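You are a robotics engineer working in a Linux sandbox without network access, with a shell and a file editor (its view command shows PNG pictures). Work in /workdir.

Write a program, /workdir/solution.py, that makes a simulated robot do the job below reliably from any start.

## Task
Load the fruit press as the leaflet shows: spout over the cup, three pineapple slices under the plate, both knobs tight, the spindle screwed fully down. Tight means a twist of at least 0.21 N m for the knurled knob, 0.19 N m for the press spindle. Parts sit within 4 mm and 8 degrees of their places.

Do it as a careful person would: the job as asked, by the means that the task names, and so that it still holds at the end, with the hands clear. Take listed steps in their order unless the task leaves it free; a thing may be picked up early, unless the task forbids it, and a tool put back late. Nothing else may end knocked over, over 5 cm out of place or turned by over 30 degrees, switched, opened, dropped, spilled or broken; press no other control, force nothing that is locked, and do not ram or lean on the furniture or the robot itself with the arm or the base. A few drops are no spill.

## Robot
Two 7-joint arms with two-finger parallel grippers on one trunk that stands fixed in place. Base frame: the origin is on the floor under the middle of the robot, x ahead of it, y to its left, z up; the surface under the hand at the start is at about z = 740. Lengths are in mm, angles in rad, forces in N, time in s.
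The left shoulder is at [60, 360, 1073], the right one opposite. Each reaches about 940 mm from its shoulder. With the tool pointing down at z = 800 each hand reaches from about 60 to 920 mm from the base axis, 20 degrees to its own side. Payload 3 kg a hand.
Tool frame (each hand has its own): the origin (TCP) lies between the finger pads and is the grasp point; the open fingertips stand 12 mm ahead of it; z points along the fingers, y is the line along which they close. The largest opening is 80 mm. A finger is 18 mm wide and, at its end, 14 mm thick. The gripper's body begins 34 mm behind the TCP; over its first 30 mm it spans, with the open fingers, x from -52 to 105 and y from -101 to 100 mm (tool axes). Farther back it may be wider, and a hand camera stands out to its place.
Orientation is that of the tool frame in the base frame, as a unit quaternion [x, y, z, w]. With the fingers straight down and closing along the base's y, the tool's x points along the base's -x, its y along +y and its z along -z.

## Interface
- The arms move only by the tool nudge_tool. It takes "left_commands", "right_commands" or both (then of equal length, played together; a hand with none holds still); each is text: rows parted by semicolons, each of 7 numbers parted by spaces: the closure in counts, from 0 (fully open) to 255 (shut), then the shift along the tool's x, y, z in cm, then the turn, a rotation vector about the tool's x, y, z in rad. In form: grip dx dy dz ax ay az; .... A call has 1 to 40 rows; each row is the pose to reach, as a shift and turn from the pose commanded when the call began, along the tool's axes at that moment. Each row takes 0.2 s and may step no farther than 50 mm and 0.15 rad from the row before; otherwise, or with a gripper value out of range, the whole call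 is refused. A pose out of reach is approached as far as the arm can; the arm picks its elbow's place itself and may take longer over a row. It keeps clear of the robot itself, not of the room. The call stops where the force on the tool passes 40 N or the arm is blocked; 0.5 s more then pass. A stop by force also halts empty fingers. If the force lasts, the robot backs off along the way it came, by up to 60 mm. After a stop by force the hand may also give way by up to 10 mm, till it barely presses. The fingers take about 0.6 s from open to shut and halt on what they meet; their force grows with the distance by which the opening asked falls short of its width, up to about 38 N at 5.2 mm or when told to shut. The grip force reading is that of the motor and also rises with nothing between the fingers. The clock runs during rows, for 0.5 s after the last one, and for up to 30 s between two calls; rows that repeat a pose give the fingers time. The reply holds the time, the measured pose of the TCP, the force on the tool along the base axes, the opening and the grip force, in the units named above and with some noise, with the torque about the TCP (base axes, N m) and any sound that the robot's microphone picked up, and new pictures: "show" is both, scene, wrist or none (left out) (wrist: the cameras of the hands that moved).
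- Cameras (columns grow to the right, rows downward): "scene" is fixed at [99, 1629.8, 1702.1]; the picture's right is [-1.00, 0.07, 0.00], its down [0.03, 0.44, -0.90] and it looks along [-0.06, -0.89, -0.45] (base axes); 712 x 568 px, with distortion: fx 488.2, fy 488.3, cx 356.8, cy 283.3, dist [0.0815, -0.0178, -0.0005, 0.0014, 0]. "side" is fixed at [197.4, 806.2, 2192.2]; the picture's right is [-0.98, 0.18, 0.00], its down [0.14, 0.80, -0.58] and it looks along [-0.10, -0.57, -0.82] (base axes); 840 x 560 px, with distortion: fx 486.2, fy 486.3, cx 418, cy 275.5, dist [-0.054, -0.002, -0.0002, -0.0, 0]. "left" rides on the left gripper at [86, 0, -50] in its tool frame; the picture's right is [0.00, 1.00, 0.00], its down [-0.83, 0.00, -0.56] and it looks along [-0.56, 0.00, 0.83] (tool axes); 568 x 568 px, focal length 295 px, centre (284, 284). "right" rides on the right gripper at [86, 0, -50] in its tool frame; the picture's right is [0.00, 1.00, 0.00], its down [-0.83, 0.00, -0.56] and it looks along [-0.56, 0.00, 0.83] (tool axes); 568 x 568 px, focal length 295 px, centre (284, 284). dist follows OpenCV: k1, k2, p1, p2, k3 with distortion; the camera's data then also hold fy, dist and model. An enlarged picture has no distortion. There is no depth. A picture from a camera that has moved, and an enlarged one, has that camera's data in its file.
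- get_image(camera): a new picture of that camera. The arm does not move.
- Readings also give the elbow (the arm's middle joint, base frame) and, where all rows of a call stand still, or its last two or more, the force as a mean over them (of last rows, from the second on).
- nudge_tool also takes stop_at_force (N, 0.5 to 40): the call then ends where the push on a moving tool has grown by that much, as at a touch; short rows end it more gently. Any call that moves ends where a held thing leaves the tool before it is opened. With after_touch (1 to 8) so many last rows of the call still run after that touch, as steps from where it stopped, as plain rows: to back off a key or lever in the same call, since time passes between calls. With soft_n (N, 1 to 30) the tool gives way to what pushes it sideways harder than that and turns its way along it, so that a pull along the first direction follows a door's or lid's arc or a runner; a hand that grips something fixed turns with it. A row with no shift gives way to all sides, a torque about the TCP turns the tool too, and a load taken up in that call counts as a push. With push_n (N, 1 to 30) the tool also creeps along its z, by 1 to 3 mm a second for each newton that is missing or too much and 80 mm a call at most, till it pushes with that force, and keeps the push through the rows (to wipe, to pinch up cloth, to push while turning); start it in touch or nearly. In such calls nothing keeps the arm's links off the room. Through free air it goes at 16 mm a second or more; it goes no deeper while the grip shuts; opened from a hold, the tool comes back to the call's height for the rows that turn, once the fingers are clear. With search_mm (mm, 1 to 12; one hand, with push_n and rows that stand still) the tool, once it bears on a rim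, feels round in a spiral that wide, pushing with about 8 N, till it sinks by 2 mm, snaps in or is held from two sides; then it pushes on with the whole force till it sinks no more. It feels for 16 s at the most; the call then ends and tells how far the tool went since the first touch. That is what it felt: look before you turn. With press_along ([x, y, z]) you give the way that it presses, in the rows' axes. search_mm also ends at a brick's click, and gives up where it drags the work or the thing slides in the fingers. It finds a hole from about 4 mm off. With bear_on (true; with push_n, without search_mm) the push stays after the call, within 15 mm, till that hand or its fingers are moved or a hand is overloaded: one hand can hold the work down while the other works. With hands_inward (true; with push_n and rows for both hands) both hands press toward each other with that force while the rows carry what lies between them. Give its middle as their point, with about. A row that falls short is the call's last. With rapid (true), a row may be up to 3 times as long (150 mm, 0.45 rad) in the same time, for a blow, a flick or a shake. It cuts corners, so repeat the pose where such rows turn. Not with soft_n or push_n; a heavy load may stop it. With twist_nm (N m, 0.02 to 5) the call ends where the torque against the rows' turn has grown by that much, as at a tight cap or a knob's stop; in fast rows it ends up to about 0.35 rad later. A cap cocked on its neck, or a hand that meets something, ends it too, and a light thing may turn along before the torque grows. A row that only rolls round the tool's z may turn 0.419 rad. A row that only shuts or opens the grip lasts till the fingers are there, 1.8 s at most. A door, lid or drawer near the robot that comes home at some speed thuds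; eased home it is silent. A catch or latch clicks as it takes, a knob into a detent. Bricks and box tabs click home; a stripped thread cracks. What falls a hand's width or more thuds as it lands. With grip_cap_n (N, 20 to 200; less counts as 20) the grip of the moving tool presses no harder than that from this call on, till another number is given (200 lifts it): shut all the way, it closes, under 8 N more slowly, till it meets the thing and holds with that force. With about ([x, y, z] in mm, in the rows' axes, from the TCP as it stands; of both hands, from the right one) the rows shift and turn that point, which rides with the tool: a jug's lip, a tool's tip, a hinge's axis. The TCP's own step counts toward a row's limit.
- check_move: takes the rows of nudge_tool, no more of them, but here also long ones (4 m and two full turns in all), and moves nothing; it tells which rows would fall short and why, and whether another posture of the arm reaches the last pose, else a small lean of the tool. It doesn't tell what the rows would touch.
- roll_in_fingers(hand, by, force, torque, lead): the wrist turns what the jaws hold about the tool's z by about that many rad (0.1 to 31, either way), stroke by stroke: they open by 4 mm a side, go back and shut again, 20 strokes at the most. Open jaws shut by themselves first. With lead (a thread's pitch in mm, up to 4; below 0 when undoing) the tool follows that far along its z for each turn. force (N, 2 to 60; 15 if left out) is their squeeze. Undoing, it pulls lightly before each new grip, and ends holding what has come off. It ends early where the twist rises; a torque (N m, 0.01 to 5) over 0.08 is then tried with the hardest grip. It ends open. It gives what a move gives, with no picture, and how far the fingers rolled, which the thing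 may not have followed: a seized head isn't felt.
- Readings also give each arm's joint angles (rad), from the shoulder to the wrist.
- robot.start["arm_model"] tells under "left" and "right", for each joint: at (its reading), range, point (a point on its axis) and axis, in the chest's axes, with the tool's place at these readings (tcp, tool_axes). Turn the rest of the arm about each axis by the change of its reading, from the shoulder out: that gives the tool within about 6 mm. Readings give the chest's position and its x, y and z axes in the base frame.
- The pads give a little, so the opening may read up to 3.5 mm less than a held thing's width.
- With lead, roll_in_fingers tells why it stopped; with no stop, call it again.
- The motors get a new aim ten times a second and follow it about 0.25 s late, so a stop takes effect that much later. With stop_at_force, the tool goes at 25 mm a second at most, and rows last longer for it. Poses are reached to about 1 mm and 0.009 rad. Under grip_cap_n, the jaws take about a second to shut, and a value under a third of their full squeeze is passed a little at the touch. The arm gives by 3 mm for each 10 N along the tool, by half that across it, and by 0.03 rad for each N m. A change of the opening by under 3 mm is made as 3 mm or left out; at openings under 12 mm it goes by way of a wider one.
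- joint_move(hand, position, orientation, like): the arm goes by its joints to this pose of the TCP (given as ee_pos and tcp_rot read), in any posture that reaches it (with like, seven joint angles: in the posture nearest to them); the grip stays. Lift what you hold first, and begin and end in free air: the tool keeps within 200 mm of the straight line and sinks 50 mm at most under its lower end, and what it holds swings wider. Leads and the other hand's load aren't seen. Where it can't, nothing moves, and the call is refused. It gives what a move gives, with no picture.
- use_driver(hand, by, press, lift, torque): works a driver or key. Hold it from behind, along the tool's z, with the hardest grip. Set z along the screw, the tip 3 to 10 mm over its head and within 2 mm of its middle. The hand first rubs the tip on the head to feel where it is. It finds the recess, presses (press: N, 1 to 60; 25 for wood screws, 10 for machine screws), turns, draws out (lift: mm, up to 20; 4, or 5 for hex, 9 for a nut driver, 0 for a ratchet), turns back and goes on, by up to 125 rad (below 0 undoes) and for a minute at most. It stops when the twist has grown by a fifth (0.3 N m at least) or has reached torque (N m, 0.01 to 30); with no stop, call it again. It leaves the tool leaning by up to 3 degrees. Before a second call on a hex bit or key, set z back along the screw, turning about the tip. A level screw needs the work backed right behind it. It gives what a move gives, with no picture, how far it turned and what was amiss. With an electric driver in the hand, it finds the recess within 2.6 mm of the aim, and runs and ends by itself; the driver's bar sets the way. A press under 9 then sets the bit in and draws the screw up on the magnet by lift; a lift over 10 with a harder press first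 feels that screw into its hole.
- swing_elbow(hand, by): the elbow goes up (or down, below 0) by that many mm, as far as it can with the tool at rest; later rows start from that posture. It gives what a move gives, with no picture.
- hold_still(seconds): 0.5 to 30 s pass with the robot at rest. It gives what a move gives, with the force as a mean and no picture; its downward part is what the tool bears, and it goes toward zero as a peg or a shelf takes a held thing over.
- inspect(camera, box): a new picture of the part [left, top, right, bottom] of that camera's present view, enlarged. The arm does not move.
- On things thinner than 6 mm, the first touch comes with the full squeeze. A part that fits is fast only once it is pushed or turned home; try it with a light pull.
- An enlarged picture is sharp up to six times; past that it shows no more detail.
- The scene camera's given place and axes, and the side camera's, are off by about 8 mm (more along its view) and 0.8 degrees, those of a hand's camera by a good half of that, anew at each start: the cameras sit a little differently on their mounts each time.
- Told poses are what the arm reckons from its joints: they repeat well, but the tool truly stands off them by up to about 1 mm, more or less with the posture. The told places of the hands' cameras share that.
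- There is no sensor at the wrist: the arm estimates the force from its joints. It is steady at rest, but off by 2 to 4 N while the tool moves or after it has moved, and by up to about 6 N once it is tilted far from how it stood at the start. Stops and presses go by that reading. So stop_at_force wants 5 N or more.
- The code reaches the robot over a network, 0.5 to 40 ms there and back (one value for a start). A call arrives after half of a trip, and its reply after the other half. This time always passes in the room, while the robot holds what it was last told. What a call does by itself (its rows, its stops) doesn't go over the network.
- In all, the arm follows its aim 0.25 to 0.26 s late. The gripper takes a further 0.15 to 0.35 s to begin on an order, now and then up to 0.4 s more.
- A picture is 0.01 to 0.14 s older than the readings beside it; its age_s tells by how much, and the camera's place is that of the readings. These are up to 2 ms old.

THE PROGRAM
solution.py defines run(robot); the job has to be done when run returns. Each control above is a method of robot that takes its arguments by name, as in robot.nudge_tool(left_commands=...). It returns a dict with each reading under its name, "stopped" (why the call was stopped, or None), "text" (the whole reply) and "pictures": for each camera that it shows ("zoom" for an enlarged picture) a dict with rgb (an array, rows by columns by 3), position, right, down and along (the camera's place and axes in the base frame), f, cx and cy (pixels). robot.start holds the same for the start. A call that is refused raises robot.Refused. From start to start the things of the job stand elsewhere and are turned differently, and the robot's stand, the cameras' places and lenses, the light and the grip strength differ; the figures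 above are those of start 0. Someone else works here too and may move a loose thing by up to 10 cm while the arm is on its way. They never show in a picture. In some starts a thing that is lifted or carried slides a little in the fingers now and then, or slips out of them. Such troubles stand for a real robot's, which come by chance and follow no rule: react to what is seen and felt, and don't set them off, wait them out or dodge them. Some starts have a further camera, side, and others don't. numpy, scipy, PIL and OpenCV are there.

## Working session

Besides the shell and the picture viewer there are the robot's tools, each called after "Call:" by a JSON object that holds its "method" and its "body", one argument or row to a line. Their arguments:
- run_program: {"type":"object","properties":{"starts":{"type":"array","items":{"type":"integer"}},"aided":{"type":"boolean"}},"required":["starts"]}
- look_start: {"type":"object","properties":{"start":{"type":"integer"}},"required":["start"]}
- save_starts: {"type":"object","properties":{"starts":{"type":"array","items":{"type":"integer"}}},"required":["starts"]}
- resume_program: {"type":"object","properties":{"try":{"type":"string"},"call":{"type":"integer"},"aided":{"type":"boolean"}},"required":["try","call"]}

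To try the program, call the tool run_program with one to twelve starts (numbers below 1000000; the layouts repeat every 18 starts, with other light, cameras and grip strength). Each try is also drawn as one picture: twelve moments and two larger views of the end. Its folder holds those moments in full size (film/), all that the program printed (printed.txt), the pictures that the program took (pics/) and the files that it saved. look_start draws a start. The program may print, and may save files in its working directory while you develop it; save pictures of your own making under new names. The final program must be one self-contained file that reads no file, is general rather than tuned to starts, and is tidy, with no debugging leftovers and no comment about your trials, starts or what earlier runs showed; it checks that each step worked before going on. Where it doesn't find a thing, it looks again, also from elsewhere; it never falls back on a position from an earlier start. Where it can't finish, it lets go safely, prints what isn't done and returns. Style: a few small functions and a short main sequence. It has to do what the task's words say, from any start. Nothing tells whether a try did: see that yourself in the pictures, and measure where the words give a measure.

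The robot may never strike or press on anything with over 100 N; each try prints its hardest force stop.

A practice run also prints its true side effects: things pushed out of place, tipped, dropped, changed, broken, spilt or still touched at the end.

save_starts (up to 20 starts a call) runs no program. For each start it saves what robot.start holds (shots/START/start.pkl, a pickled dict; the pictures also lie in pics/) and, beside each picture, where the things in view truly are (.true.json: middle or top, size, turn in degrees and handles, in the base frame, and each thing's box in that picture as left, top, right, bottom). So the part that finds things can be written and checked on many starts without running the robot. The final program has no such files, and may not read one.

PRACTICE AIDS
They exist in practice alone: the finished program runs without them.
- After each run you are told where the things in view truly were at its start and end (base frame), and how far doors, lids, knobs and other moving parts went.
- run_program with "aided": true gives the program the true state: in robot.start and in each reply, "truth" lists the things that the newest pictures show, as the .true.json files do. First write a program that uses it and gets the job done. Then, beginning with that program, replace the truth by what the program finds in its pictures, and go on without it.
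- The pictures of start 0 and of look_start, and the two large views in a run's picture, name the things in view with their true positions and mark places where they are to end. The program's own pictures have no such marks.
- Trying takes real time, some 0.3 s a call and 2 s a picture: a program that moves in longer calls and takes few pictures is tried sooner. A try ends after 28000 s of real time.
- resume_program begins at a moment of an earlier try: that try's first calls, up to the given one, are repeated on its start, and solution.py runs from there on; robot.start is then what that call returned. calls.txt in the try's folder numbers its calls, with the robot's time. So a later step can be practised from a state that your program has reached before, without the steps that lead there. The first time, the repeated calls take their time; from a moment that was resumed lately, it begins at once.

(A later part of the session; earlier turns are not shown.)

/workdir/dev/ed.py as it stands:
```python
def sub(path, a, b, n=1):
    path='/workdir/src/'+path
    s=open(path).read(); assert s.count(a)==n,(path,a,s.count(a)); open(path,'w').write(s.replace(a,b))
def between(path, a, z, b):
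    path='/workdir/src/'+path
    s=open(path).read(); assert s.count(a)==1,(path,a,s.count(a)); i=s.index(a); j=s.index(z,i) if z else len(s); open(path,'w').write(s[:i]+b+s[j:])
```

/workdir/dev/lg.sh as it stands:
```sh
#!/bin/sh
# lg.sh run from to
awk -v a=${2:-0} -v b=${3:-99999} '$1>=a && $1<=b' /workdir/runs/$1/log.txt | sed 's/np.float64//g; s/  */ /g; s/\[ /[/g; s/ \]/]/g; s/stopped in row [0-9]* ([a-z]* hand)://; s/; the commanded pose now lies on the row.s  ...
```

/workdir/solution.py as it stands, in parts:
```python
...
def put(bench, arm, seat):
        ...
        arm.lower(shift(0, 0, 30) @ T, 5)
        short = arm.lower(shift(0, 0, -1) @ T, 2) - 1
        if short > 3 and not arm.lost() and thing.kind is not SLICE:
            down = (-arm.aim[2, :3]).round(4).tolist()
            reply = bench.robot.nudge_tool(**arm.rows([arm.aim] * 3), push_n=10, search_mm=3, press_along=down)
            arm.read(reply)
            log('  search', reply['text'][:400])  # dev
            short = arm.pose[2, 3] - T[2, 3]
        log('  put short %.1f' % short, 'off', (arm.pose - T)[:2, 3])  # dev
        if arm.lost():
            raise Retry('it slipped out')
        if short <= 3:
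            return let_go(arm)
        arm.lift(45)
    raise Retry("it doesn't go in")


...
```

```bash
cd /workdir; cp solution.py dev/sol_017.py
for s in 0 1 4 7 14; do echo "== $s"; dev/lg.sh 017_start$s | grep -E "RETRY|stop |search|put short|no plan" | sed 's/put short/ps/' | cut -c1-110 | tr '\n' '|'; echo; done; wc -l runs/017_start*/reach.txt
```

```text
== 0
 92 135 ps 0.3 off [0.6 -0.5]| 129 198 ps 1.3 off [0.1 -0.3]| 169 251 ps 1.9 off [0.4 0.2]| 207 304 ps -1.1 off [0.4 -0.1]| 253 360 ps -1.3 off [-0.5 0.5]| 305 439 ps -1.1 off [0.5 -0.2]| 355 518 ps 0.3 off [-0.1 -0.5]| 389 566 stop right  FORCE [672.8 -6.2 908.3] of [672.3 -6.1 906.9] w 27.8| 389 566 ps 0.4 off [0.5 -0.1]| 423 610 stop right  FORCE [604.7 -7.4 927.4] of [605.1 -6.9 926.2] w 29.5| 423 610 ps 0.2 off [-0.4 -0.5]| 461 838 no plan| 506 908 stop right  FORCE [741.4 -4.1 933.2] of [741.4 -4. 926.6] w 29.3| 507 910 stop right  FORCE [740.8 -4. 933.7] of [741.4 -4. 926.6] w 29.0| 508 916 search time: 915.7| 508 916 ps 0.8 off [-0.4 -0.4]| 527 933 RETRY knob something is in the way| 593 1180 ps 2.4 off [0.8 0.6]|
== 1
 81 133 ps -0.4 off [0.2 -0.2]| 118 198 stop right  FORCE [614.7 -181.2 809.9] of [614.4 -180.8 809.] w 20.7| 118 198 ps -0.1 off [0.3 -0.4]| 163 252 ps 0.6 off [0.4 -0.]| 197 289 ps -1.0 off [0. -0.1]| 233 340 ps -1.2 off [0.6 -0.2]| 247 360 stop right  FORCE [680.3 -176.7 850.1] of [680.1 -177.4 846.4] w 0.0| 283 415 ps -1.2 off [-0.6 -0.3]| 331 475 ps 0.2 off [0.2 -0.4]| 366 518 ps -0.3 off [0.4 -0.]| 400 557 stop right  FORCE [678.6 -112. 927.] of [678.7 -112. 925.9] w 28.9| 400 557 ps 0.1 off [-0.1 -0.]| 455 782 stop right  FORCE [678.4 -247.8 927.] of [678.8 -247. 924.8] w 29.6| 455 782 ps 1.2 off [-0.4 -0.8]| 499 984 no plan| 543 1066 stop right  FORCE [677.7 -181.2 972.] of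 [677.3 -181.2 968.8] w 53.4| 544 1068 ps 2.2 off [0.4 0.]|
== 4
 81 134 ps -1.0 off [0.7 -0.2]| 115 182 ps 0.1 off [0.5 0.3]| 136 203 RETRY sleeve it is not where it was| 167 236 ps 1.2 off [0.2 -0.4]| 204 297 ps -0.8 off [0.2 -0.1]| 239 342 ps -1.0 off [0.8 0.]| 253 369 stop right  FORCE [630.7 -49.4 849.9] of [630.9 -49. 846.4] w 0.0| 287 410 ps -1.1 off [0.5 0.4]| 336 472 ps 0.7 off [-0.5 0.1]| 370 513 ps 0.8 off [0.5 0.3]| 404 562 stop right  FORCE [630.2 16.4 932.5] of [630.1 15.7 932.5] w 27.5| 404 562 ps -1.0 off [0.1 0.7]| 443 784 no plan| 486 840 stop right  FORCE [626.8 -118.8 926.8] of [626.5 -118.9 925.3] w 28.8| 486 840 ps 0.5 off [0.3 0.1]| 522 1046 no plan| 565 1110 stop right  FORCE [629. -50.6 971.] of [627.3 -51. 968.2] w 53.9| 566 1111 ps 1.8 off [1.6 0.4]|
== 7
 117 149 ps -0.1 off [0.3 0.3]| 153 212 ps -0.2 off [0.6 -0.2]| 188 258 ps -0.0 off [-0.2 -0.4]| 225 319 ps -0.4 off [0.4 -0.2]| 262 374 ps -1.3 off [0.6 0.2]| 296 413 ps -0.9 off [0.3 0.2]| 310 433 stop right  FORCE [606.1 -152.4 866.8] of [605.2 -152.4 863.6] w 0.0| 344 475 ps 0.1 off [0.6 0.3]| 378 521 ps -0.3 off [0.1 -0.2]| 412 561 stop right  FORCE [603.5 -217.5 931.9] of [603.1 -218.2 925.9] w 27.7| 413 562 stop right  FORCE [603.4 -217.7 931.7] of [603.1 -218.2 925.9] w 27.7| 414 567 search time: 566.8| 414 567 ps 0.5 off [-0.4 -0.6]| 469 803 stop right  FORCE [602.4 -83. 928.2] of [602.4 -82.2 926.3] w 29.6| 469 803 ps 0.9 off [-0. -0.8]| 505 1020 no plan| 520 1046 stop right  FORCE [392.1 -153.4 765.] of [391.5 -152.7 761.3] w 12.9| 550 1099 stop right  FORCE [602.8 -150.5 972.] of [602.4 -150.3 967.9] w 53.4| 552 1104 search time: 1104.3| 552 1104 ps 3.1 off [0.4 -0.2]| 560 1115 stop right  FORCE [602.7 -150.4 972.2] of [602.9 -149.5 967.8] w 53.4| 561 1116 stop right  FORCE [602.7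 -150.4 972.2] of [602.9 -149.5 967.8] w 53.4| 562 1121 search time: 1120.9| 562 1121 ps 3.4 off [-0.2 -0.9]| 570 1132 stop right  FORCE [603. -150.1 972.4] of [603.4 -149.1 968.6] w 53.4| 571 1132 stop right  FORCE [603. -150.1 972.4] of [603.4 -149.1 968.6] w 53.4| 571 1132 ps 2.8 off [-0.4 -1.]|
== 14
 84 131 ps -0.4 off [0.3 -0.1]| 121 187 ps 0.1 off [0.4 -0.1]| 718 215 no plan| 764 286 ps 0.5 off [0.3 0.1]| 800 342 ps -1.3 off [0.8 -0.3]| 834 381 ps -1.6 off [-0. 0.2]| 848 402 stop right  FORCE [707.7 -94.8 850.5] of [707.3 -94.9 847.1] w 0.0| 955 457 ps -0.3 off [0.2 -0.4]| 996 508 ps 0.5 off [0.5 0.4]|1030 550 stop right  FORCE [705. -95.6 911.4] of [704.6 -96. 909.8] w 28.0|1030 550 ps 0.6 off [0.4 0.4]|1051 572 RETRY knob it is not where it was|1085 613 stop right  FORCE [712.8 -28.9 932.7] of [713.2 -28.7 931.] w 27.5|1085 613 ps 0.7 off [-0.4 -0.2]|1121 822 no plan|1121 822 no plan|1132 822 no plan|1210 905 stop right  FORCE [696.4 -163.7 932.] of [696.2 -163.8 926.5] w 29.0|1211 906 ps 0.7 off [-0.2 0.2]|1266 1150 stop right  FORCE [704.8 -96.3 972.6] of [704.1 -97.9 968.6] w 53.4|1267 1152 ps 3.0 off [0.8 1.6]|
   12 runs/017_start0/reach.txt
    9 runs/017_start1/reach.txt
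  170 runs/017_start14/reach.txt
  191 total
```

View /workdir/runs/017_start14/film.png

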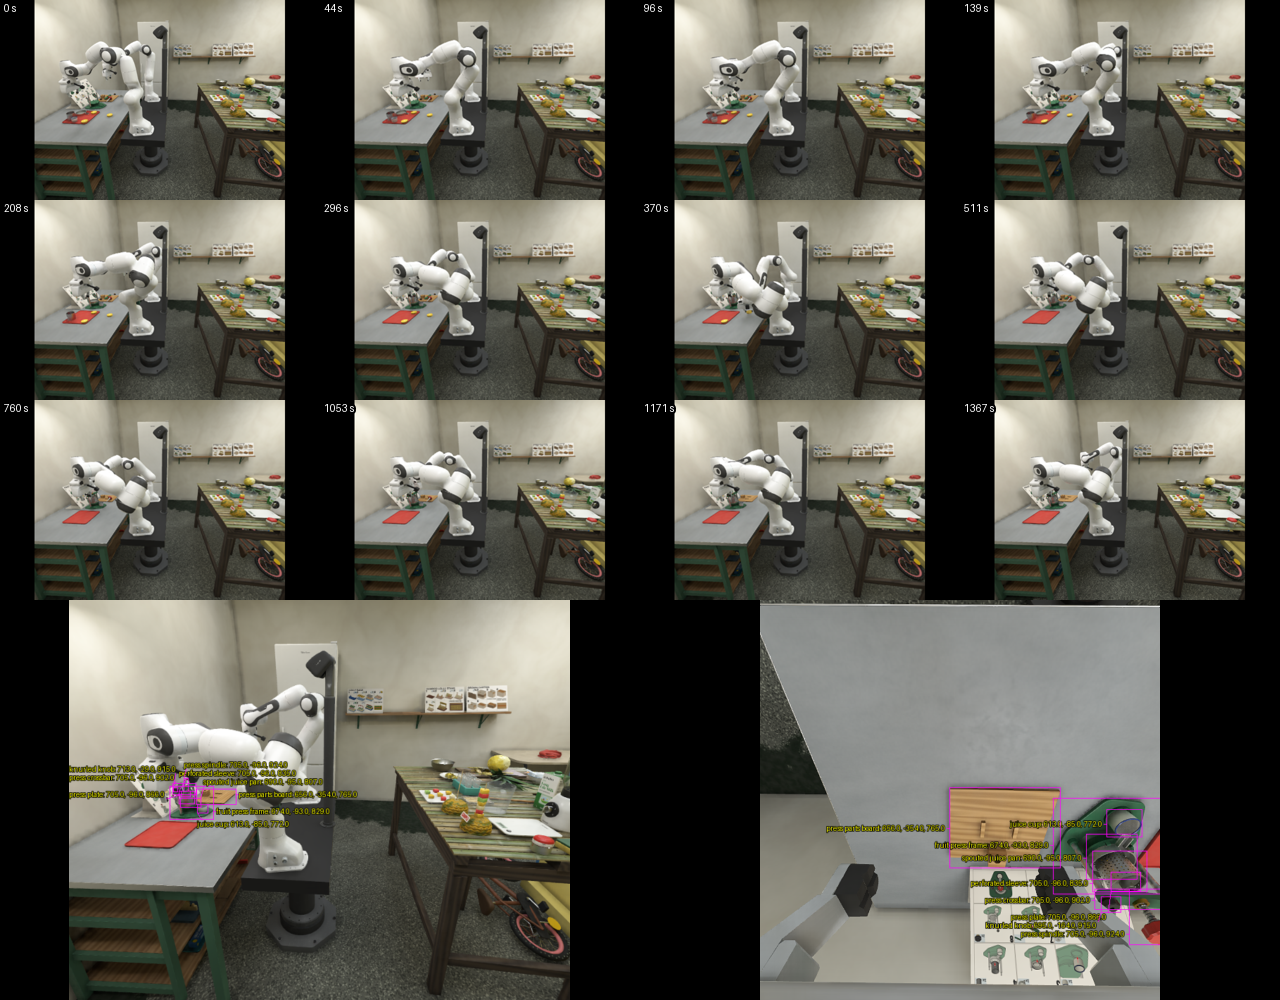

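```bash
cd /workdir && head -c 1500 runs/017_start14/reach.txt; echo; echo ...; awk 'NR%16==0' runs/017_start14/reach.txt | cut -c1-330; echo; cat runs/017_start0/reach.txt runs/017_start1/reach.txt | awk 'NR%3==0' | cut -c1-300;  W=150 dev/lg.sh 017_start14 121 770 | head -30
```

```text
left from [734.9 224.2 906.4  -0.1 -10.    0.    0. ] to [704.2 -96.  864.8  -9.2  -3.9   0.  -67.3] 3.7 3 left hand would fall short: row 2, 3 (row 2: joint 1 at its end (1 is at the shoulder); short by 71.0 mm and 0.244 rad; another posture of the arm reaches the last pose)
left from [734.9 224.2 906.4  -0.1 -10.    0.    0. ] to [704.2 -96.  864.8  -9.9  -1.3   0.  -82.3] 4.1 3 left hand would fall short: row 2, 3 (row 2: joint 1 at its end (1 is at the shoulder); short by 74.0 mm and 0.332 rad; another posture of the arm reaches the last pose)
left from [734.9 224.2 906.4  -0.1 -10.    0.    0. ] to [704.2 -96.  864.8 -19.8  -2.7   0.  -82.3] 3.4 3 left hand would fall short: row 2, 3 (row 2: joint 1 at its end (1 is at the shoulder); short by 39.0 mm and 0.175 rad; another posture of the arm reaches the last pose)
left from [734.9 224.2 906.4  -0.1 -10.    0.    0. ] to [704.2 -96.  865.   -9.9   1.3   0.  -97.3] 4.7 3 left hand would fall short: row 2, 3 (row 2: joint 1 at its end (1 is at the shoulder); short by 80.0 mm and 0.419 rad; another posture of the arm reaches the last pose)
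left from [734.9 224.2 906.4  -0.1 -10.    0.    0. ] to [ 704.2  -96.   864.8   -9.2    3.8    0.  -112.3] 5.6 4 left hand would fall short: row 3, 4 (row 3: joint 1 at its end (1 is at the shoulder); short by 87.0 mm and 0.541 rad; another posture of the arm reaches the last pose)
left from [734.9 224.2 906.4  -0.1 -10.    0.    0. ] to [757.  224.  808.4  19.1  -6.1   0.   72.3] 3.7 3 l
...
left from [734.9 224.2 906.4  -0.1 -10.    0.    0. ] to [757.  224.  808.4  10.   -0.5   0.   87.3] 3.8 3 left hand would fall short: row 2, 3 (row 2: joint 1, 7 at its end (1 is at the shoulder); short by 5.0 mm and 0.105 rad; another posture of the arm reaches the last pose)
left from [734.9 224.2 906.4  -0.1 -10.    0.    0. ] to [757.  224.  808.4  26.7  13.8   0.  -62.7] 7.9 3 left hand would fall short: row 2, 3 (row 2: joint 1 at its end (1 is at the shoulder); short by 5.0 mm and 0.105 rad; another posture of the arm reaches the last pose)
left from [734.9 224.2 906.4  -0.1 -10.    0.    0. ] to [ 704.2  -96.   866.2    6.1   -7.9    0.  -142.3] 5.7 4 left hand would fall short: row 3, 4 (row 3: joint 1 at its end (1 is at the shoulder); short by 106.0 mm and 0.82 rad; another posture of the arm reaches the last pose)
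left from [734.9 224.2 906.4  -0.1 -10.    0.    0. ] to [ 704.2  -96.   864.8    0.    -0.     0.  -232.3] 8.8 6 left hand would fall short: row 4, 5, 6 (row 4: joint 1 at its end (1 is at the shoulder); short by 39.0 mm and 0.471 rad; another posture of the arm reaches the last pose)
left from [734.9 224.2 906.4  -0.1 -10.    0.    0. ] to [704.2 -96.  864.8   0.   -0.    0.  -82.3] 5.9 3 left hand would fall short: row 2, 3 (row 2: joint 1 at its end (1 is at the shoulder); short by 105.0 mm and 0.471 rad; another posture of the arm reaches the last pose)
left from [734.9 224.2 906.4  -0.1 -10.    0.    0. ] to [ 704.2  -96.   864.8    7.9   -6.1    0.  -127.3] 6.4 4 left hand would fall short: row 2, 3, 4 (row 2: joint 1 at its end (1 is at the shoulder); short by 6.0 mm and 0.035 rad; another posture of the arm reaches the last pose)
left from [734.9 224.2 906.4  -0.1 -10.    0.    0. ] to [757.  224.  808.4  38.1 -12.2   0.   72.3] 6.9 3 left hand would fall short: row 3 (row 3: joint 2, 7 at its end (1 is at the shoulder); short by 27.0 mm and 0.035 rad; another posture of the arm reaches the last pose)
left from [595.9 255.4 867.3  10.1  -0.    0.  -90.1] to [704.1 -95.8 886.4  -9.2  -3.9   0.  -67.3] 3.7 2 left hand would fall short: row 1, 2 (row 1: joint 1 at its end (1 is at the shoulder); short by 66.0 mm and 0.087 rad; another posture of the arm reaches the last pose)
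left from [595.9 255.4 867.3  10.1  -0.    0.  -90.1] to [704.1 -95.8 886.4  -9.2  -3.9   0.  -67.3] 3.7 2 left hand would fall short: row 1, 2 (row 1: joint 1 at its end (1 is at the shoulder); short by 66.0 mm and 0.087 rad; another posture of the arm reaches the last pose)
left from [595.9 255.4 867.3  10.1  -0.    0.  -90.1] to [704.1 -95.8 887.5  -1.3  -9.9   0.   -7.3] 4.2 3 left hand would fall short: row 2, 3 (row 2: joint 1 at its end (1 is at the shoulder); short by 75.0 mm and 0.279 rad; another posture of the arm reaches the last pose)

right from [ 758.2   -4.3 1022.6   -0.4    0.9    0.    75. ] to [740.7  -3.7 928.7   0.    0.    0.   90. ] 4.3 1 right hand would fall short: row 1 (row 1: joint 4 at its end (1 is at the shoulder); short by 69.0 mm and 0.175 rad; another posture of the arm reaches the last pose)
right from [ 758.2   -4.3 1022.6   -0.4    0.9    0.    75. ] to [740.7  -3.7 928.7   0.    0.    0.   30. ] 4.5 1 right hand would fall short: row 1 (row 1: joint 4 at its end (1 is at the shoulder); short by 69.0 mm and 0.559 rad; another posture of the arm reaches the last pose)
left from [ 400.  450. 1080.    0.    0.    0.    0.] to [740.7  -3.7 928.7   0.    0.    0.  -60. ] 4.6 2 left hand would fall short: row 2 (row 2: the arm would meet the other arm; short by 138.0 mm and 0.244 rad; no clear posture reaches the last pose from here)
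left from [ 400.  450. 1080.    0.    0.    0.    0.] to [ 740.7   -3.7  928.7    0.     0.     0.  -105. ] 4.7 2 left hand would fall short: row 2 (row 2: the arm would meet the other arm; short by 109.0 mm and 0.332 rad; no clear posture reaches the last pose from here; it does with the tool turne
right from [ 730.5 -393.4  903.6   10.     0.     0.    90. ] to [ 730.6 -369.4  776.4    6.9  -18.1    0.   201. ] 4.0 4 right hand would fall short: row 3, 4 (row 3: joint 1, 3, 7 at its end (1 is at the shoulder); short by 20.0 mm and 0.401 rad; another posture of the arm reaches the last pose)
right from [ 730.5 -393.4  903.6   10.     0.     0.    90. ] to [ 730.6 -369.4  776.4    6.9  -18.1    0.   201. ] 4.0 4 right hand would fall short: row 3, 4 (row 3: joint 1, 3, 7 at its end (1 is at the shoulder); short by 20.0 mm and 0.401 rad; another posture of the arm reaches the last pose)
right from [ 730.5 -393.4  903.6   10.     0.     0.    90. ] to [ 730.6 -369.4  776.4    6.9  -18.1    0.   201. ] 4.0 4 right hand would fall short: row 3, 4 (row 3: joint 1, 3, 7 at its end (1 is at the shoulder); short by 20.0 mm and 0.401 rad; another posture of the arm reaches the last pose)
 121 187 put short 0.1 off [0.4 -0.1]
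 130 202 track frame 0.65 [704.2 -96. 796.8] t0.0 [err [0.8 0.8 0.] t0] moved [-0.1 0.9 0.5] scores [0.65]
 130 202 track pan 0.87 [704.8 -96.5 807.8] t0.0 [err [0.8 0.3 0.8] t0] moved [0.5 -0.5 0.] scores [0.76, 0.87]
 130 202 seat pan [0.5 0.6 0.] 0.2
 130 202 INSTALL sleeve
 138 215 track sleeve 0.79 [757. 224. 779.4] t0.2 [err [-0. -0. 0.4] t0] moved [-0.5 -0.3 0.9] scores [0.79]
 138 215 seat sleeve [-324.1 11.4 -56.4] 0.0
 718 215 no plan
 720 215 plan left cost 0.7 room 8 w 70 pick [757. 224. 808.4 -7.4 -6.7 0. -47.7] put [420. -100. 804.3 -10. 0. 0. -90.] 2
 724 233 sight sleeve 0.76 [757.4 223.8 778.8] t0.0 [err [0.4 -0.2 -0.2] t0] moved [0.4 -0.1 -0.6]
 728 240 grip 70.2
 732 245 hold same 0.75 best 0.75 moved [-0.1 -0. 0.1 -0.1 0. -0.] bias [-2.3 1.7 -0.6] w 70.2 sleeve 0.79 [419.7 -99.9 804.8] t0.1 [err [-0.3 0.1 -0.
 744 256 track sleeve 0.78 [420. -99.2 775.2] t0.2 [err [-0. -0.2 0.2] t0] moved [-0.2 0.3 -0.3] scores [0.78]
 744 256 seat sleeve [39.5 -281.5 -60.6] 0.0
 747 262 plan right cost 0.3 room 8 w 70 pick [420. -99.2 804.2 0. 0. 0. 79.8] put [704.2 -96. 864.8 0. -0. 0. 67.7] 2
 751 268 sight sleeve 0.83 [421. -99.1 775.7] t0.0 [err [1. -0.1 0.7] t0] moved [1. 0.1 0.6]
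 755 274 grip 71.4
 761 280 hold same 0.60 best 0.62 moved [-0.3 0. 0.2 0. -0.1 -0.] bias [0.1 0.2 0.1] w 71.4 sleeve 0.78 [734.1 -108.2 871.1] t0.2 [err [0.1 0.8 1.1] t
 761 280 track frame 0.62 [704.4 -96. 796.6] t0.1 [err [0.9 0.7 -0.1] t0] moved [0.1 -0. -0.2] scores [0.62]
 764 286 put short 0.5 off [0.3 0.1]
```

```bash
cd /workdir && wc -l src/* && cat src/a_head.py src/b_shapes.py src/d_arm.py
```

```text
   77 src/a_head.py
  137 src/b_shapes.py
  310 src/c_vision.py
  111 src/d_arm.py
  522 src/e_job.py
   37 src/f_dev.py
 1194 total
"""Load the fruit press: cup, pan, sleeve, three slices, plate, crossbar, two knobs, spindle.

Lengths are in mm, poses are 4 x 4 matrices in the base frame. Every thing is modelled as a few
prisms, which serve both to fit it to the hand cameras' pictures and to keep the hands off it.
"""
import functools
import itertools
from collections import namedtuple

import cv2
import numpy as np
from scipy.optimize import least_squares
from scipy.spatial.transform import Rotation

X, Y, Z = np.eye(3)
DOWN = np.diag([-1., 1, -1, 1])             # fingers down, camera on the robot's side
CAMERA = np.array([86., 0, -50])            # the hand camera's nominal place in the tool frame


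class Failed(Exception):
    """A step that can't be done."""


class Retry(Exception):
    """A step that went wrong and is worth another try."""


# ---------------------------------------------------------------- poses

def shift(*xyz):
    T = np.eye(4)
    T[:3, 3] = np.hstack(xyz)
    return T


def turn(axis, degrees):
    T = np.eye(4)
    T[:3, :3] = Rotation.from_rotvec(np.multiply(axis, degrees), degrees=True).as_matrix()
    return T


def rotvec(T):
    return Rotation.from_matrix(T[:3, :3]).as_rotvec(degrees=True)


def carry(T, points):
    return points @ T[:3, :3].T + T[:3, 3]


def unit(v):
    return v / (norm(v, axis=-1, keepdims=True) + 1e-12)


def swing(a, b):
    """The smallest turn that takes direction a to direction b, as a rotation vector."""
    return unit(np.cross(a, b) + 1e-9 * X) * np.degrees(np.arccos(np.clip(a @ b, -1, 1)))


def tilt(T):
    return norm(swing(Z, T[:3, 2]))


def bearing(v):
    return np.degrees(np.arctan2(v[1], v[0]))


def at_height(T, z):
    return shift(0, 0, z - T[2, 3]) @ T


def level(T, point=np.zeros(3)):
    """The pose set upright by a turn about a point of its own."""
    pivot = carry(T, point)
    return shift(pivot) @ turn(swing(T[:3, 2], Z), 1) @ shift(-pivot) @ T


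inv, norm = np.linalg.inv, np.linalg.norm


# ---------------------------------------------------------------- shapes

class Prism:
    """The hull of some circles (x, y, radius), from height low to high; flat ones are mere outlines."""

    def __init__(self, low, high, *circles, bore=0):
        ring = np.exp(2j * np.pi * (np.arange(40) + .5) / 40)
        spots = np.concatenate([x + 1j * y + r * ring for x, y, r in circles])
        corners = spots[cv2.convexHull(np.float32(np.c_[spots.real, spots.imag]), returnPoints=False)[:, 0]]
        sides = np.roll(corners, -1) - corners
        self.low, self.high, self.bore, self.corners = low, high, bore, np.c_[corners.real, corners.imag, 0 * sides.real]
        self.normals = np.r_[unit(np.c_[sides.imag, -sides.real, 0 * sides.real]), [Z, -Z]]
        self.limits = np.r_[(self.normals[:-2] * self.corners).sum(1), high, -low]
        run = np.r_[0, np.cumsum(abs(sides))]
        line = np.interp(np.linspace(0, run[-1], int(5 * run[-1] ** .5), False), run, np.r_[corners, corners[0]])
        ahead = (np.roll(line, -1) - np.roll(line, 1)) / 2
        if bore:
            line, ahead = np.r_[line, bore * line / abs(line)], np.r_[ahead, ahead]
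        self.points = np.vstack([np.c_[line.real, line.imag, 0 * line.real + z] for z in {low, high}])
        self.tangents = np.vstack([np.c_[ahead.real, ahead.imag, 0 * line.real] for z in {low, high}])

    def sides(self, eye):
        """Points on the two upright lines of the silhouette, each with its tangent."""
        facing = self.normals[:-2] @ eye > self.limits[:-2]
        heights, step = np.linspace(self.low, self.high, int(3 * (self.high - self.low) ** .5), False, True)
        points = (self.corners[facing != np.roll(facing, 1), None] + np.outer(heights + step / 2, Z)).reshape(-1, 3)
        return np.c_[points, 0 * points + step * Z]

    def entry(self, starts, ways, margin):
        """How far the rays run till they meet the prism, grown by the margin."""
        rate = ways @ self.normals.T + 1e-9
        t = (self.limits + margin - starts @ self.normals.T) / rate
        near, far = np.where(rate < 0, t, 0).max(1), np.where(rate > 0, t, np.inf).min(1)
        met = near < far
        if self.bore:
            met &= np.max([np.hypot(*(starts + d[:, None] * ways).T[:2]) for d in (near, far)], 0) > self.bore - margin
        return np.where(met, near, np.inf)


def disc(low, high, radius, x=0, y=0, bore=0):
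    return Prism(low, high, (x, y, radius), bore=bore)


def block(low, high, xs, ys, radius=.5):
    inner = lambda a, b: (min(a, b) + radius, max(a, b) - radius)
    return Prism(low, high, *[(x, y, radius) for x in inner(*xs) for y in inner(*ys)])


Grip = namedtuple('Grip', 'point width slack')      # where the fingers shut, on what width, and how much higher they may


class Kind:
    """A sort of thing. Its key point has the colour and rests at the heights that `rests` gives with each
    tilt, the likely ones first; `period` is the turn after which it looks the same (0: round).
    It counts as seen from the score `least` on."""

    def __init__(self, name, prisms, key=(0, 0, 0), colour=None, period=0, rests=(), grips=(), least=.5):
        self.name, self.prisms, self.key, self.colour, self.period = name, prisms, np.array(key, float), colour, period
        self.rests, self.grips, self.least = rests or [(0, key[2])], grips, least
        self.points = np.vstack([p.points for p in prisms])
        self.tangents = np.vstack([p.tangents for p in prisms])
        self.solids = [p for p in prisms if p.high > p.low]
        self.middle = (self.points.min(0) + self.points.max(0)) / 2
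        self.size = norm(self.points - self.middle, axis=1).max()


class Thing:
    def __init__(self, kind, pose):
        self.kind, self.pose, self.score, self.grip = kind, pose, 0, None

    @property
    def key(self):
        return carry(self.pose, self.kind.key)

    def settle(self):
        """Take a slight tilt for noise; a round thing gets its x axis along its tilt."""
        if tilt(self.pose) < (7 if self.kind is KNOB else 3):
            self.pose = level(self.pose, self.kind.key)
        if not self.kind.period:
            self.pose = shift(self.pose[:3, 3]) @ turn(Z, bearing(self.pose[:3, 2])) @ turn(Y, tilt(self.pose))

    def entry(self, starts, ways, margin=0):
        starts, ways = carry(inv(self.pose), starts), np.broadcast_to(ways @ self.pose[:3, :3], starts.shape)
        near = norm(np.cross(self.kind.middle - starts, ways), axis=1) < self.kind.size + 2 * abs(margin)
        out = np.full(len(starts), np.inf)
        if near.any():
            out[near] = np.min([p.entry(starts[near], ways[near], margin) for p in self.kind.solids], 0)
        return out


def entry(things, starts, ways, margin=0):
    return np.min([np.full(len(starts), np.inf)] + [t.entry(starts, ways, margin) for t in things], 0)


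BOTH = (-1, 1)
FRAME = Kind('frame', [
    Prism(0, 11, *[(s * x, y, r) for s in BOTH for x, y, r in ((90.5, -29, 4), (78.3, 44.6, 16), (65, 58.5, 16), (34, -118, 16))]),
    disc(12, 51, 47), disc(51, 55.7, 58), disc(12, 17.7, 29.5, y=-92), disc(17.7, 17.7, 26.4, y=-92),
    *[disc(56, 64, 3.5, 54 * np.cos(a), 54 * np.sin(a)) for a in np.radians([45, 135, 240, 300])],
    *[p for s in BOTH for p in (disc(12, 23, 10, 68 * s), disc(23, 152, 7, 68 * s), disc(152, 176.5, 4, 68 * s))]],
    (0, 0, 56), 'green', 360, least=.4)
TRAY = Kind('tray', [block(0, 4, (-128, 128), (-118, 118), 14), block(10, 10, (-130, 130), (-120, 120), 14)],
            (0, 0, 4), 'red', 180)
BOARD = Kind('board', [block(0, 10, (-120, 120), (-110, 110)), block(10, 50, (-21, 21), (53, 95), 2),
                       disc(50, 50, 7.8, y=74), *[block(10, 20, (s * 35, s * 45), (-24, 24)) for s in BOTH]],
             (0, -60, 10), 'wood', 360, least=.35)
CUP = Kind('cup', [disc(0, 38, 23.6), disc(38, 40.3, 26.3, bore=23.5)], (0, 0, 20),
           rests=[(0, 20), (87, 25), (180, 20)], grips=[Grip(36 * Z, 51, 8)])
PAN = Kind('pan', [disc(0, 22, 50, bore=47), disc(0, 4, 47), disc(8, 8, 29), block(0, 12.5, (-10.6, 10.6), (-78, -49))],
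           (0, 0, 11), period=360, rests=[(0, 11), (180, 11)], grips=[Grip(14 * Z - 64 * Y, 21, 4)])
SLEEVE = Kind('sleeve', [disc(0, 70, 35.2, bore=32.2)], (0, 0, 35), rests=[(0, 35), (90, 35)],
              grips=[Grip(64 * Z, 70, 8)])
SLICE = Kind('slice', [disc(0, 16.5, 28.3), disc(16.6, 16.6, 7.3)], (0, 0, 16.5), 'yellow', grips=[Grip(20 * Z, 54, 3)])
PLATE = Kind('plate', [disc(0, 4, 31), disc(5, 22, 11)], (0, 0, 4),
             rests=[(0, 4), (11, 10), (138, 21), (180, 18)], grips=[Grip(22 * Z, 21, 4)])
BAR = Kind('crossbar', [Prism(0, 13.8, (70, 0, 14), (-76.7, 6.7, 7.3), (-76.7, -6.7, 7.3)),
                        disc(14, 19.8, 13.5, bore=9.1), *[disc(14, 14, 4.7, 68 * s) for s in BOTH]],
           (36, 0, 14), 'green', 360, [(0, 24), (0, 14)], [Grip(14 * Z, 28, 5)])
KNOB = Kind('knob', [disc(0, 7, 9), disc(7, 17.2, 14.6), disc(18, 18, 4.1), disc(0, 0, 4.1)], (0, 0, 12.5), 'dark',
            rests=[(0, 12.5), (53, 14.5), (90, 14.5), (180, 5.5)], grips=[Grip(13 * Z, 29, 11)], least=.45)
SPINDLE = Kind('spindle', [disc(0, 13, 5.7), disc(13, 62, 7), disc(62, 70, 11), disc(70, 87, 26), disc(88, 90, 7)],
               (0, 0, 79), 'red', rests=[(72, 27.5), (180, 11)],
               grips=[Grip(79 * Z, 53, 9), Grip(48 * Z, 14, 6)], least=.32)

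BODY = Kind('gripper', [block(-60, -34, (-24, 24), (-101, 101)), block(-112, -60, (-32, 32), (-103, 103)),
                        block(-81, -45, (-52, -30), (-17, 17)), block(-82, -49, (75, 111), (-14, 14)),
                        block(-100, -68, (30, 80), (-8, 8)), block(-160, -118, (-35, 35), (-93, -40)), disc(-280, -112, 50)])
WRIST = Kind('wrist', [disc(-65, 65, 70)])


@functools.cache
def hand(width):
    fingers = [block(low, high, (-x, x), (s * (width / 2 + inner), s * (width / 2 + outer))) for s in BOTH
               for low, high, x, inner, outer in ((-6, 12, 9, 0, 14), (-15, -6, 10, 5, 21), (-34, -15, 11, 12, 31))]
    return Kind('hand', fingers + [block(-45, -34, (-21, 21), (-100, 100))])


# ---------------------------------------------------------------- arms

class Arm:
    def __init__(self, robot, side):
        self.robot, self.side, self.sign = robot, side, 1 if side == 'left' else -1
        self.shoulder = np.add(robot.start['chest position'], robot.start['arm_model'][side]['point'][0])
        self.park = shift(400, 450 * self.sign, 1080) @ DOWN
        self.mount, self.grip = np.eye(4), 0
        self.load = self.hold = None            # the thing in the fingers, and the tool's pose in its frame
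        self.seeming = None                     # the load's pose in the tool's frame, as the camera has it
        self.read(robot.start)

    def read(self, reply, goal=None):
        """Note the readings, and the commanded pose from which the next rows count."""
        self.pose = shift(reply[self.side + '_ee_pos'])
        self.pose[:3, :3] = Rotation.from_quat(reply[self.side + '_tcp_rot']).as_matrix()
        self.width, self.aim = reply[self.side + '_width'], self.pose
        if goal is not None and not reply['stopped']:
            miss = inv(goal) @ self.pose
            if norm(miss[:3, 3]) < 2.5 and norm(rotvec(miss)) < 1.5:
                self.aim = goal @ shift(miss[:3, 3] / 4) @ turn(rotvec(miss), 1 / 4)
        if self.load:
            self.load.pose = self.pose @ inv(self.hold)
        return reply['stopped']

    def wrist(self, T):
        """Roughly where the wrist joint stands with the tool at T (one pose or many)."""
        along = T[..., :3, 2]
        behind = T[..., :3, 3] - 207 * along
        return behind + 88 * unit(np.cross(along, np.cross(self.shoulder - behind, along)))

    def strain(self, T):
        """How awkward the poses are for this arm; infinite where they are out of its range."""
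        out, z, x = T[..., :3, 3] - self.shoulder, T[..., :3, 2], T[..., :3, 0]
        flat = x[..., :2] - z[..., :2] * x[..., 2:] / (z[..., 2:] - 1.000001)
        heading = np.degrees(np.arctan2(-flat[..., 1], -flat[..., 0]) - np.arctan2(out[..., 1], out[..., 0]))
        heading = abs((heading + 45 * self.sign + 180) % 360 - 180)
        lean, span = np.degrees(np.arccos(-z[..., 2].clip(-1, 1))), norm(self.wrist(T) - self.shoulder, axis=-1)
        cost = (heading / 90) ** 2 + (lean / 20) ** 2 + ((span - span.clip(330, 580)) / 50) ** 2
        return np.where((heading < 158) & (lean < 80) & (span < 712), cost, np.inf)

    def angles(self, T):
        """Position, lean and heading, the heading counted within the wrist's range."""
        lean = swing(-Z, T[:3, 2])
        middle = bearing(T[:3, 3] - self.shoulder) - 45 * self.sign
        heading = bearing((turn(lean, -1) @ T @ DOWN)[:3, 0])
        return np.r_[T[:3, 3], lean, (heading - middle + 180) % 360 - 180 + middle]

    def path(self, poses, step, degrees):
        out = []
        for a, b in itertools.pairwise([self.angles(T) for T in [self.aim, *poses]]):
            turned = norm((b - a)[3:6]) + abs(b - a)[6]
            n = int(max(norm((b - a)[:3]) / step, turned / degrees)) + 1
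            out += [shift(v[:3]) @ turn(v[3:6], 1) @ turn(Z, v[6]) @ DOWN for v in np.linspace(a, b, n + 1)[1:]]
        return out

    def rows(self, poses):
        rows, last = [], np.zeros(3)
        for T in poses:
            D = inv(self.aim) @ T
            w = np.radians(rotvec(D))
            last = min(w, w - 2 * np.pi * unit(w), key=lambda v: norm(v - last))
            rows.append('%d %.3f %.3f %.3f %.5f %.5f %.5f' % (self.grip, *D[:3, 3] / 10, *last))
        return {self.side + '_commands': ';'.join(rows)}

    def reaches(self, *poses):
        try:
            text = self.robot.check_move(**self.rows(self.path(poses, 400, 60)))['text']
            if 'every row is in reach' not in text: print(self.side, 'from', self.angles(self.aim), 'to', self.angles(poses[-1]), '%.1f' % self.strain(poses[-1]), len(self.path(poses, 400, 60)), text, file=open('reach.txt', 'a'))  # dev
            return 'every row is in reach' in text
        except self.robot.Refused:
            return False

    def move(self, *poses, step=45, **options):
        """Go through the poses; tells why the arm stopped early, if it did."""
        path = self.path(poses, step, 8) + [poses[-1]]
        for i in range(0, len(path), 40):
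            part = path[i:i + 40]
            stopped = self.read(self.robot.nudge_tool(**self.rows(part), **options), part[-1])
            if stopped:
                log('   stop', self.side, stopped, self.pose[:3, 3], 'of', part[-1][:3, 3], 'w', self.width)  # dev
                return stopped

    def go(self, *poses, **options):
        stopped = self.move(*poses, **options)
        if stopped:
            raise Retry(stopped)

    def lift(self, by):
        self.go(shift(0, 0, by) @ self.aim, step=10)

    def lower(self, T, step):
        """Feel the way straight down to T; tells by how much the hand stopped short."""
        for force in (6, 10):
            if not self.move(T, step=step, stop_at_force=force) or self.pose[2, 3] < T[2, 3] + 2.5 or self.lost():
                break
        return self.pose[2, 3] - T[2, 3]

    def lost(self):
        return self.load and abs(self.width - self.load.grip.width) > 5

    def open_to(self, width, **options):
        self.grip = round(255 * (1 - min(width, 80) / 80))
        self.read(self.robot.nudge_tool(**self.rows([self.aim]), **options), self.aim)

    def look(self):
        view = View(self, self.robot.get_image(camera=self.side)['pictures'][self.side])
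        keep(view)  # dev
        return view
```

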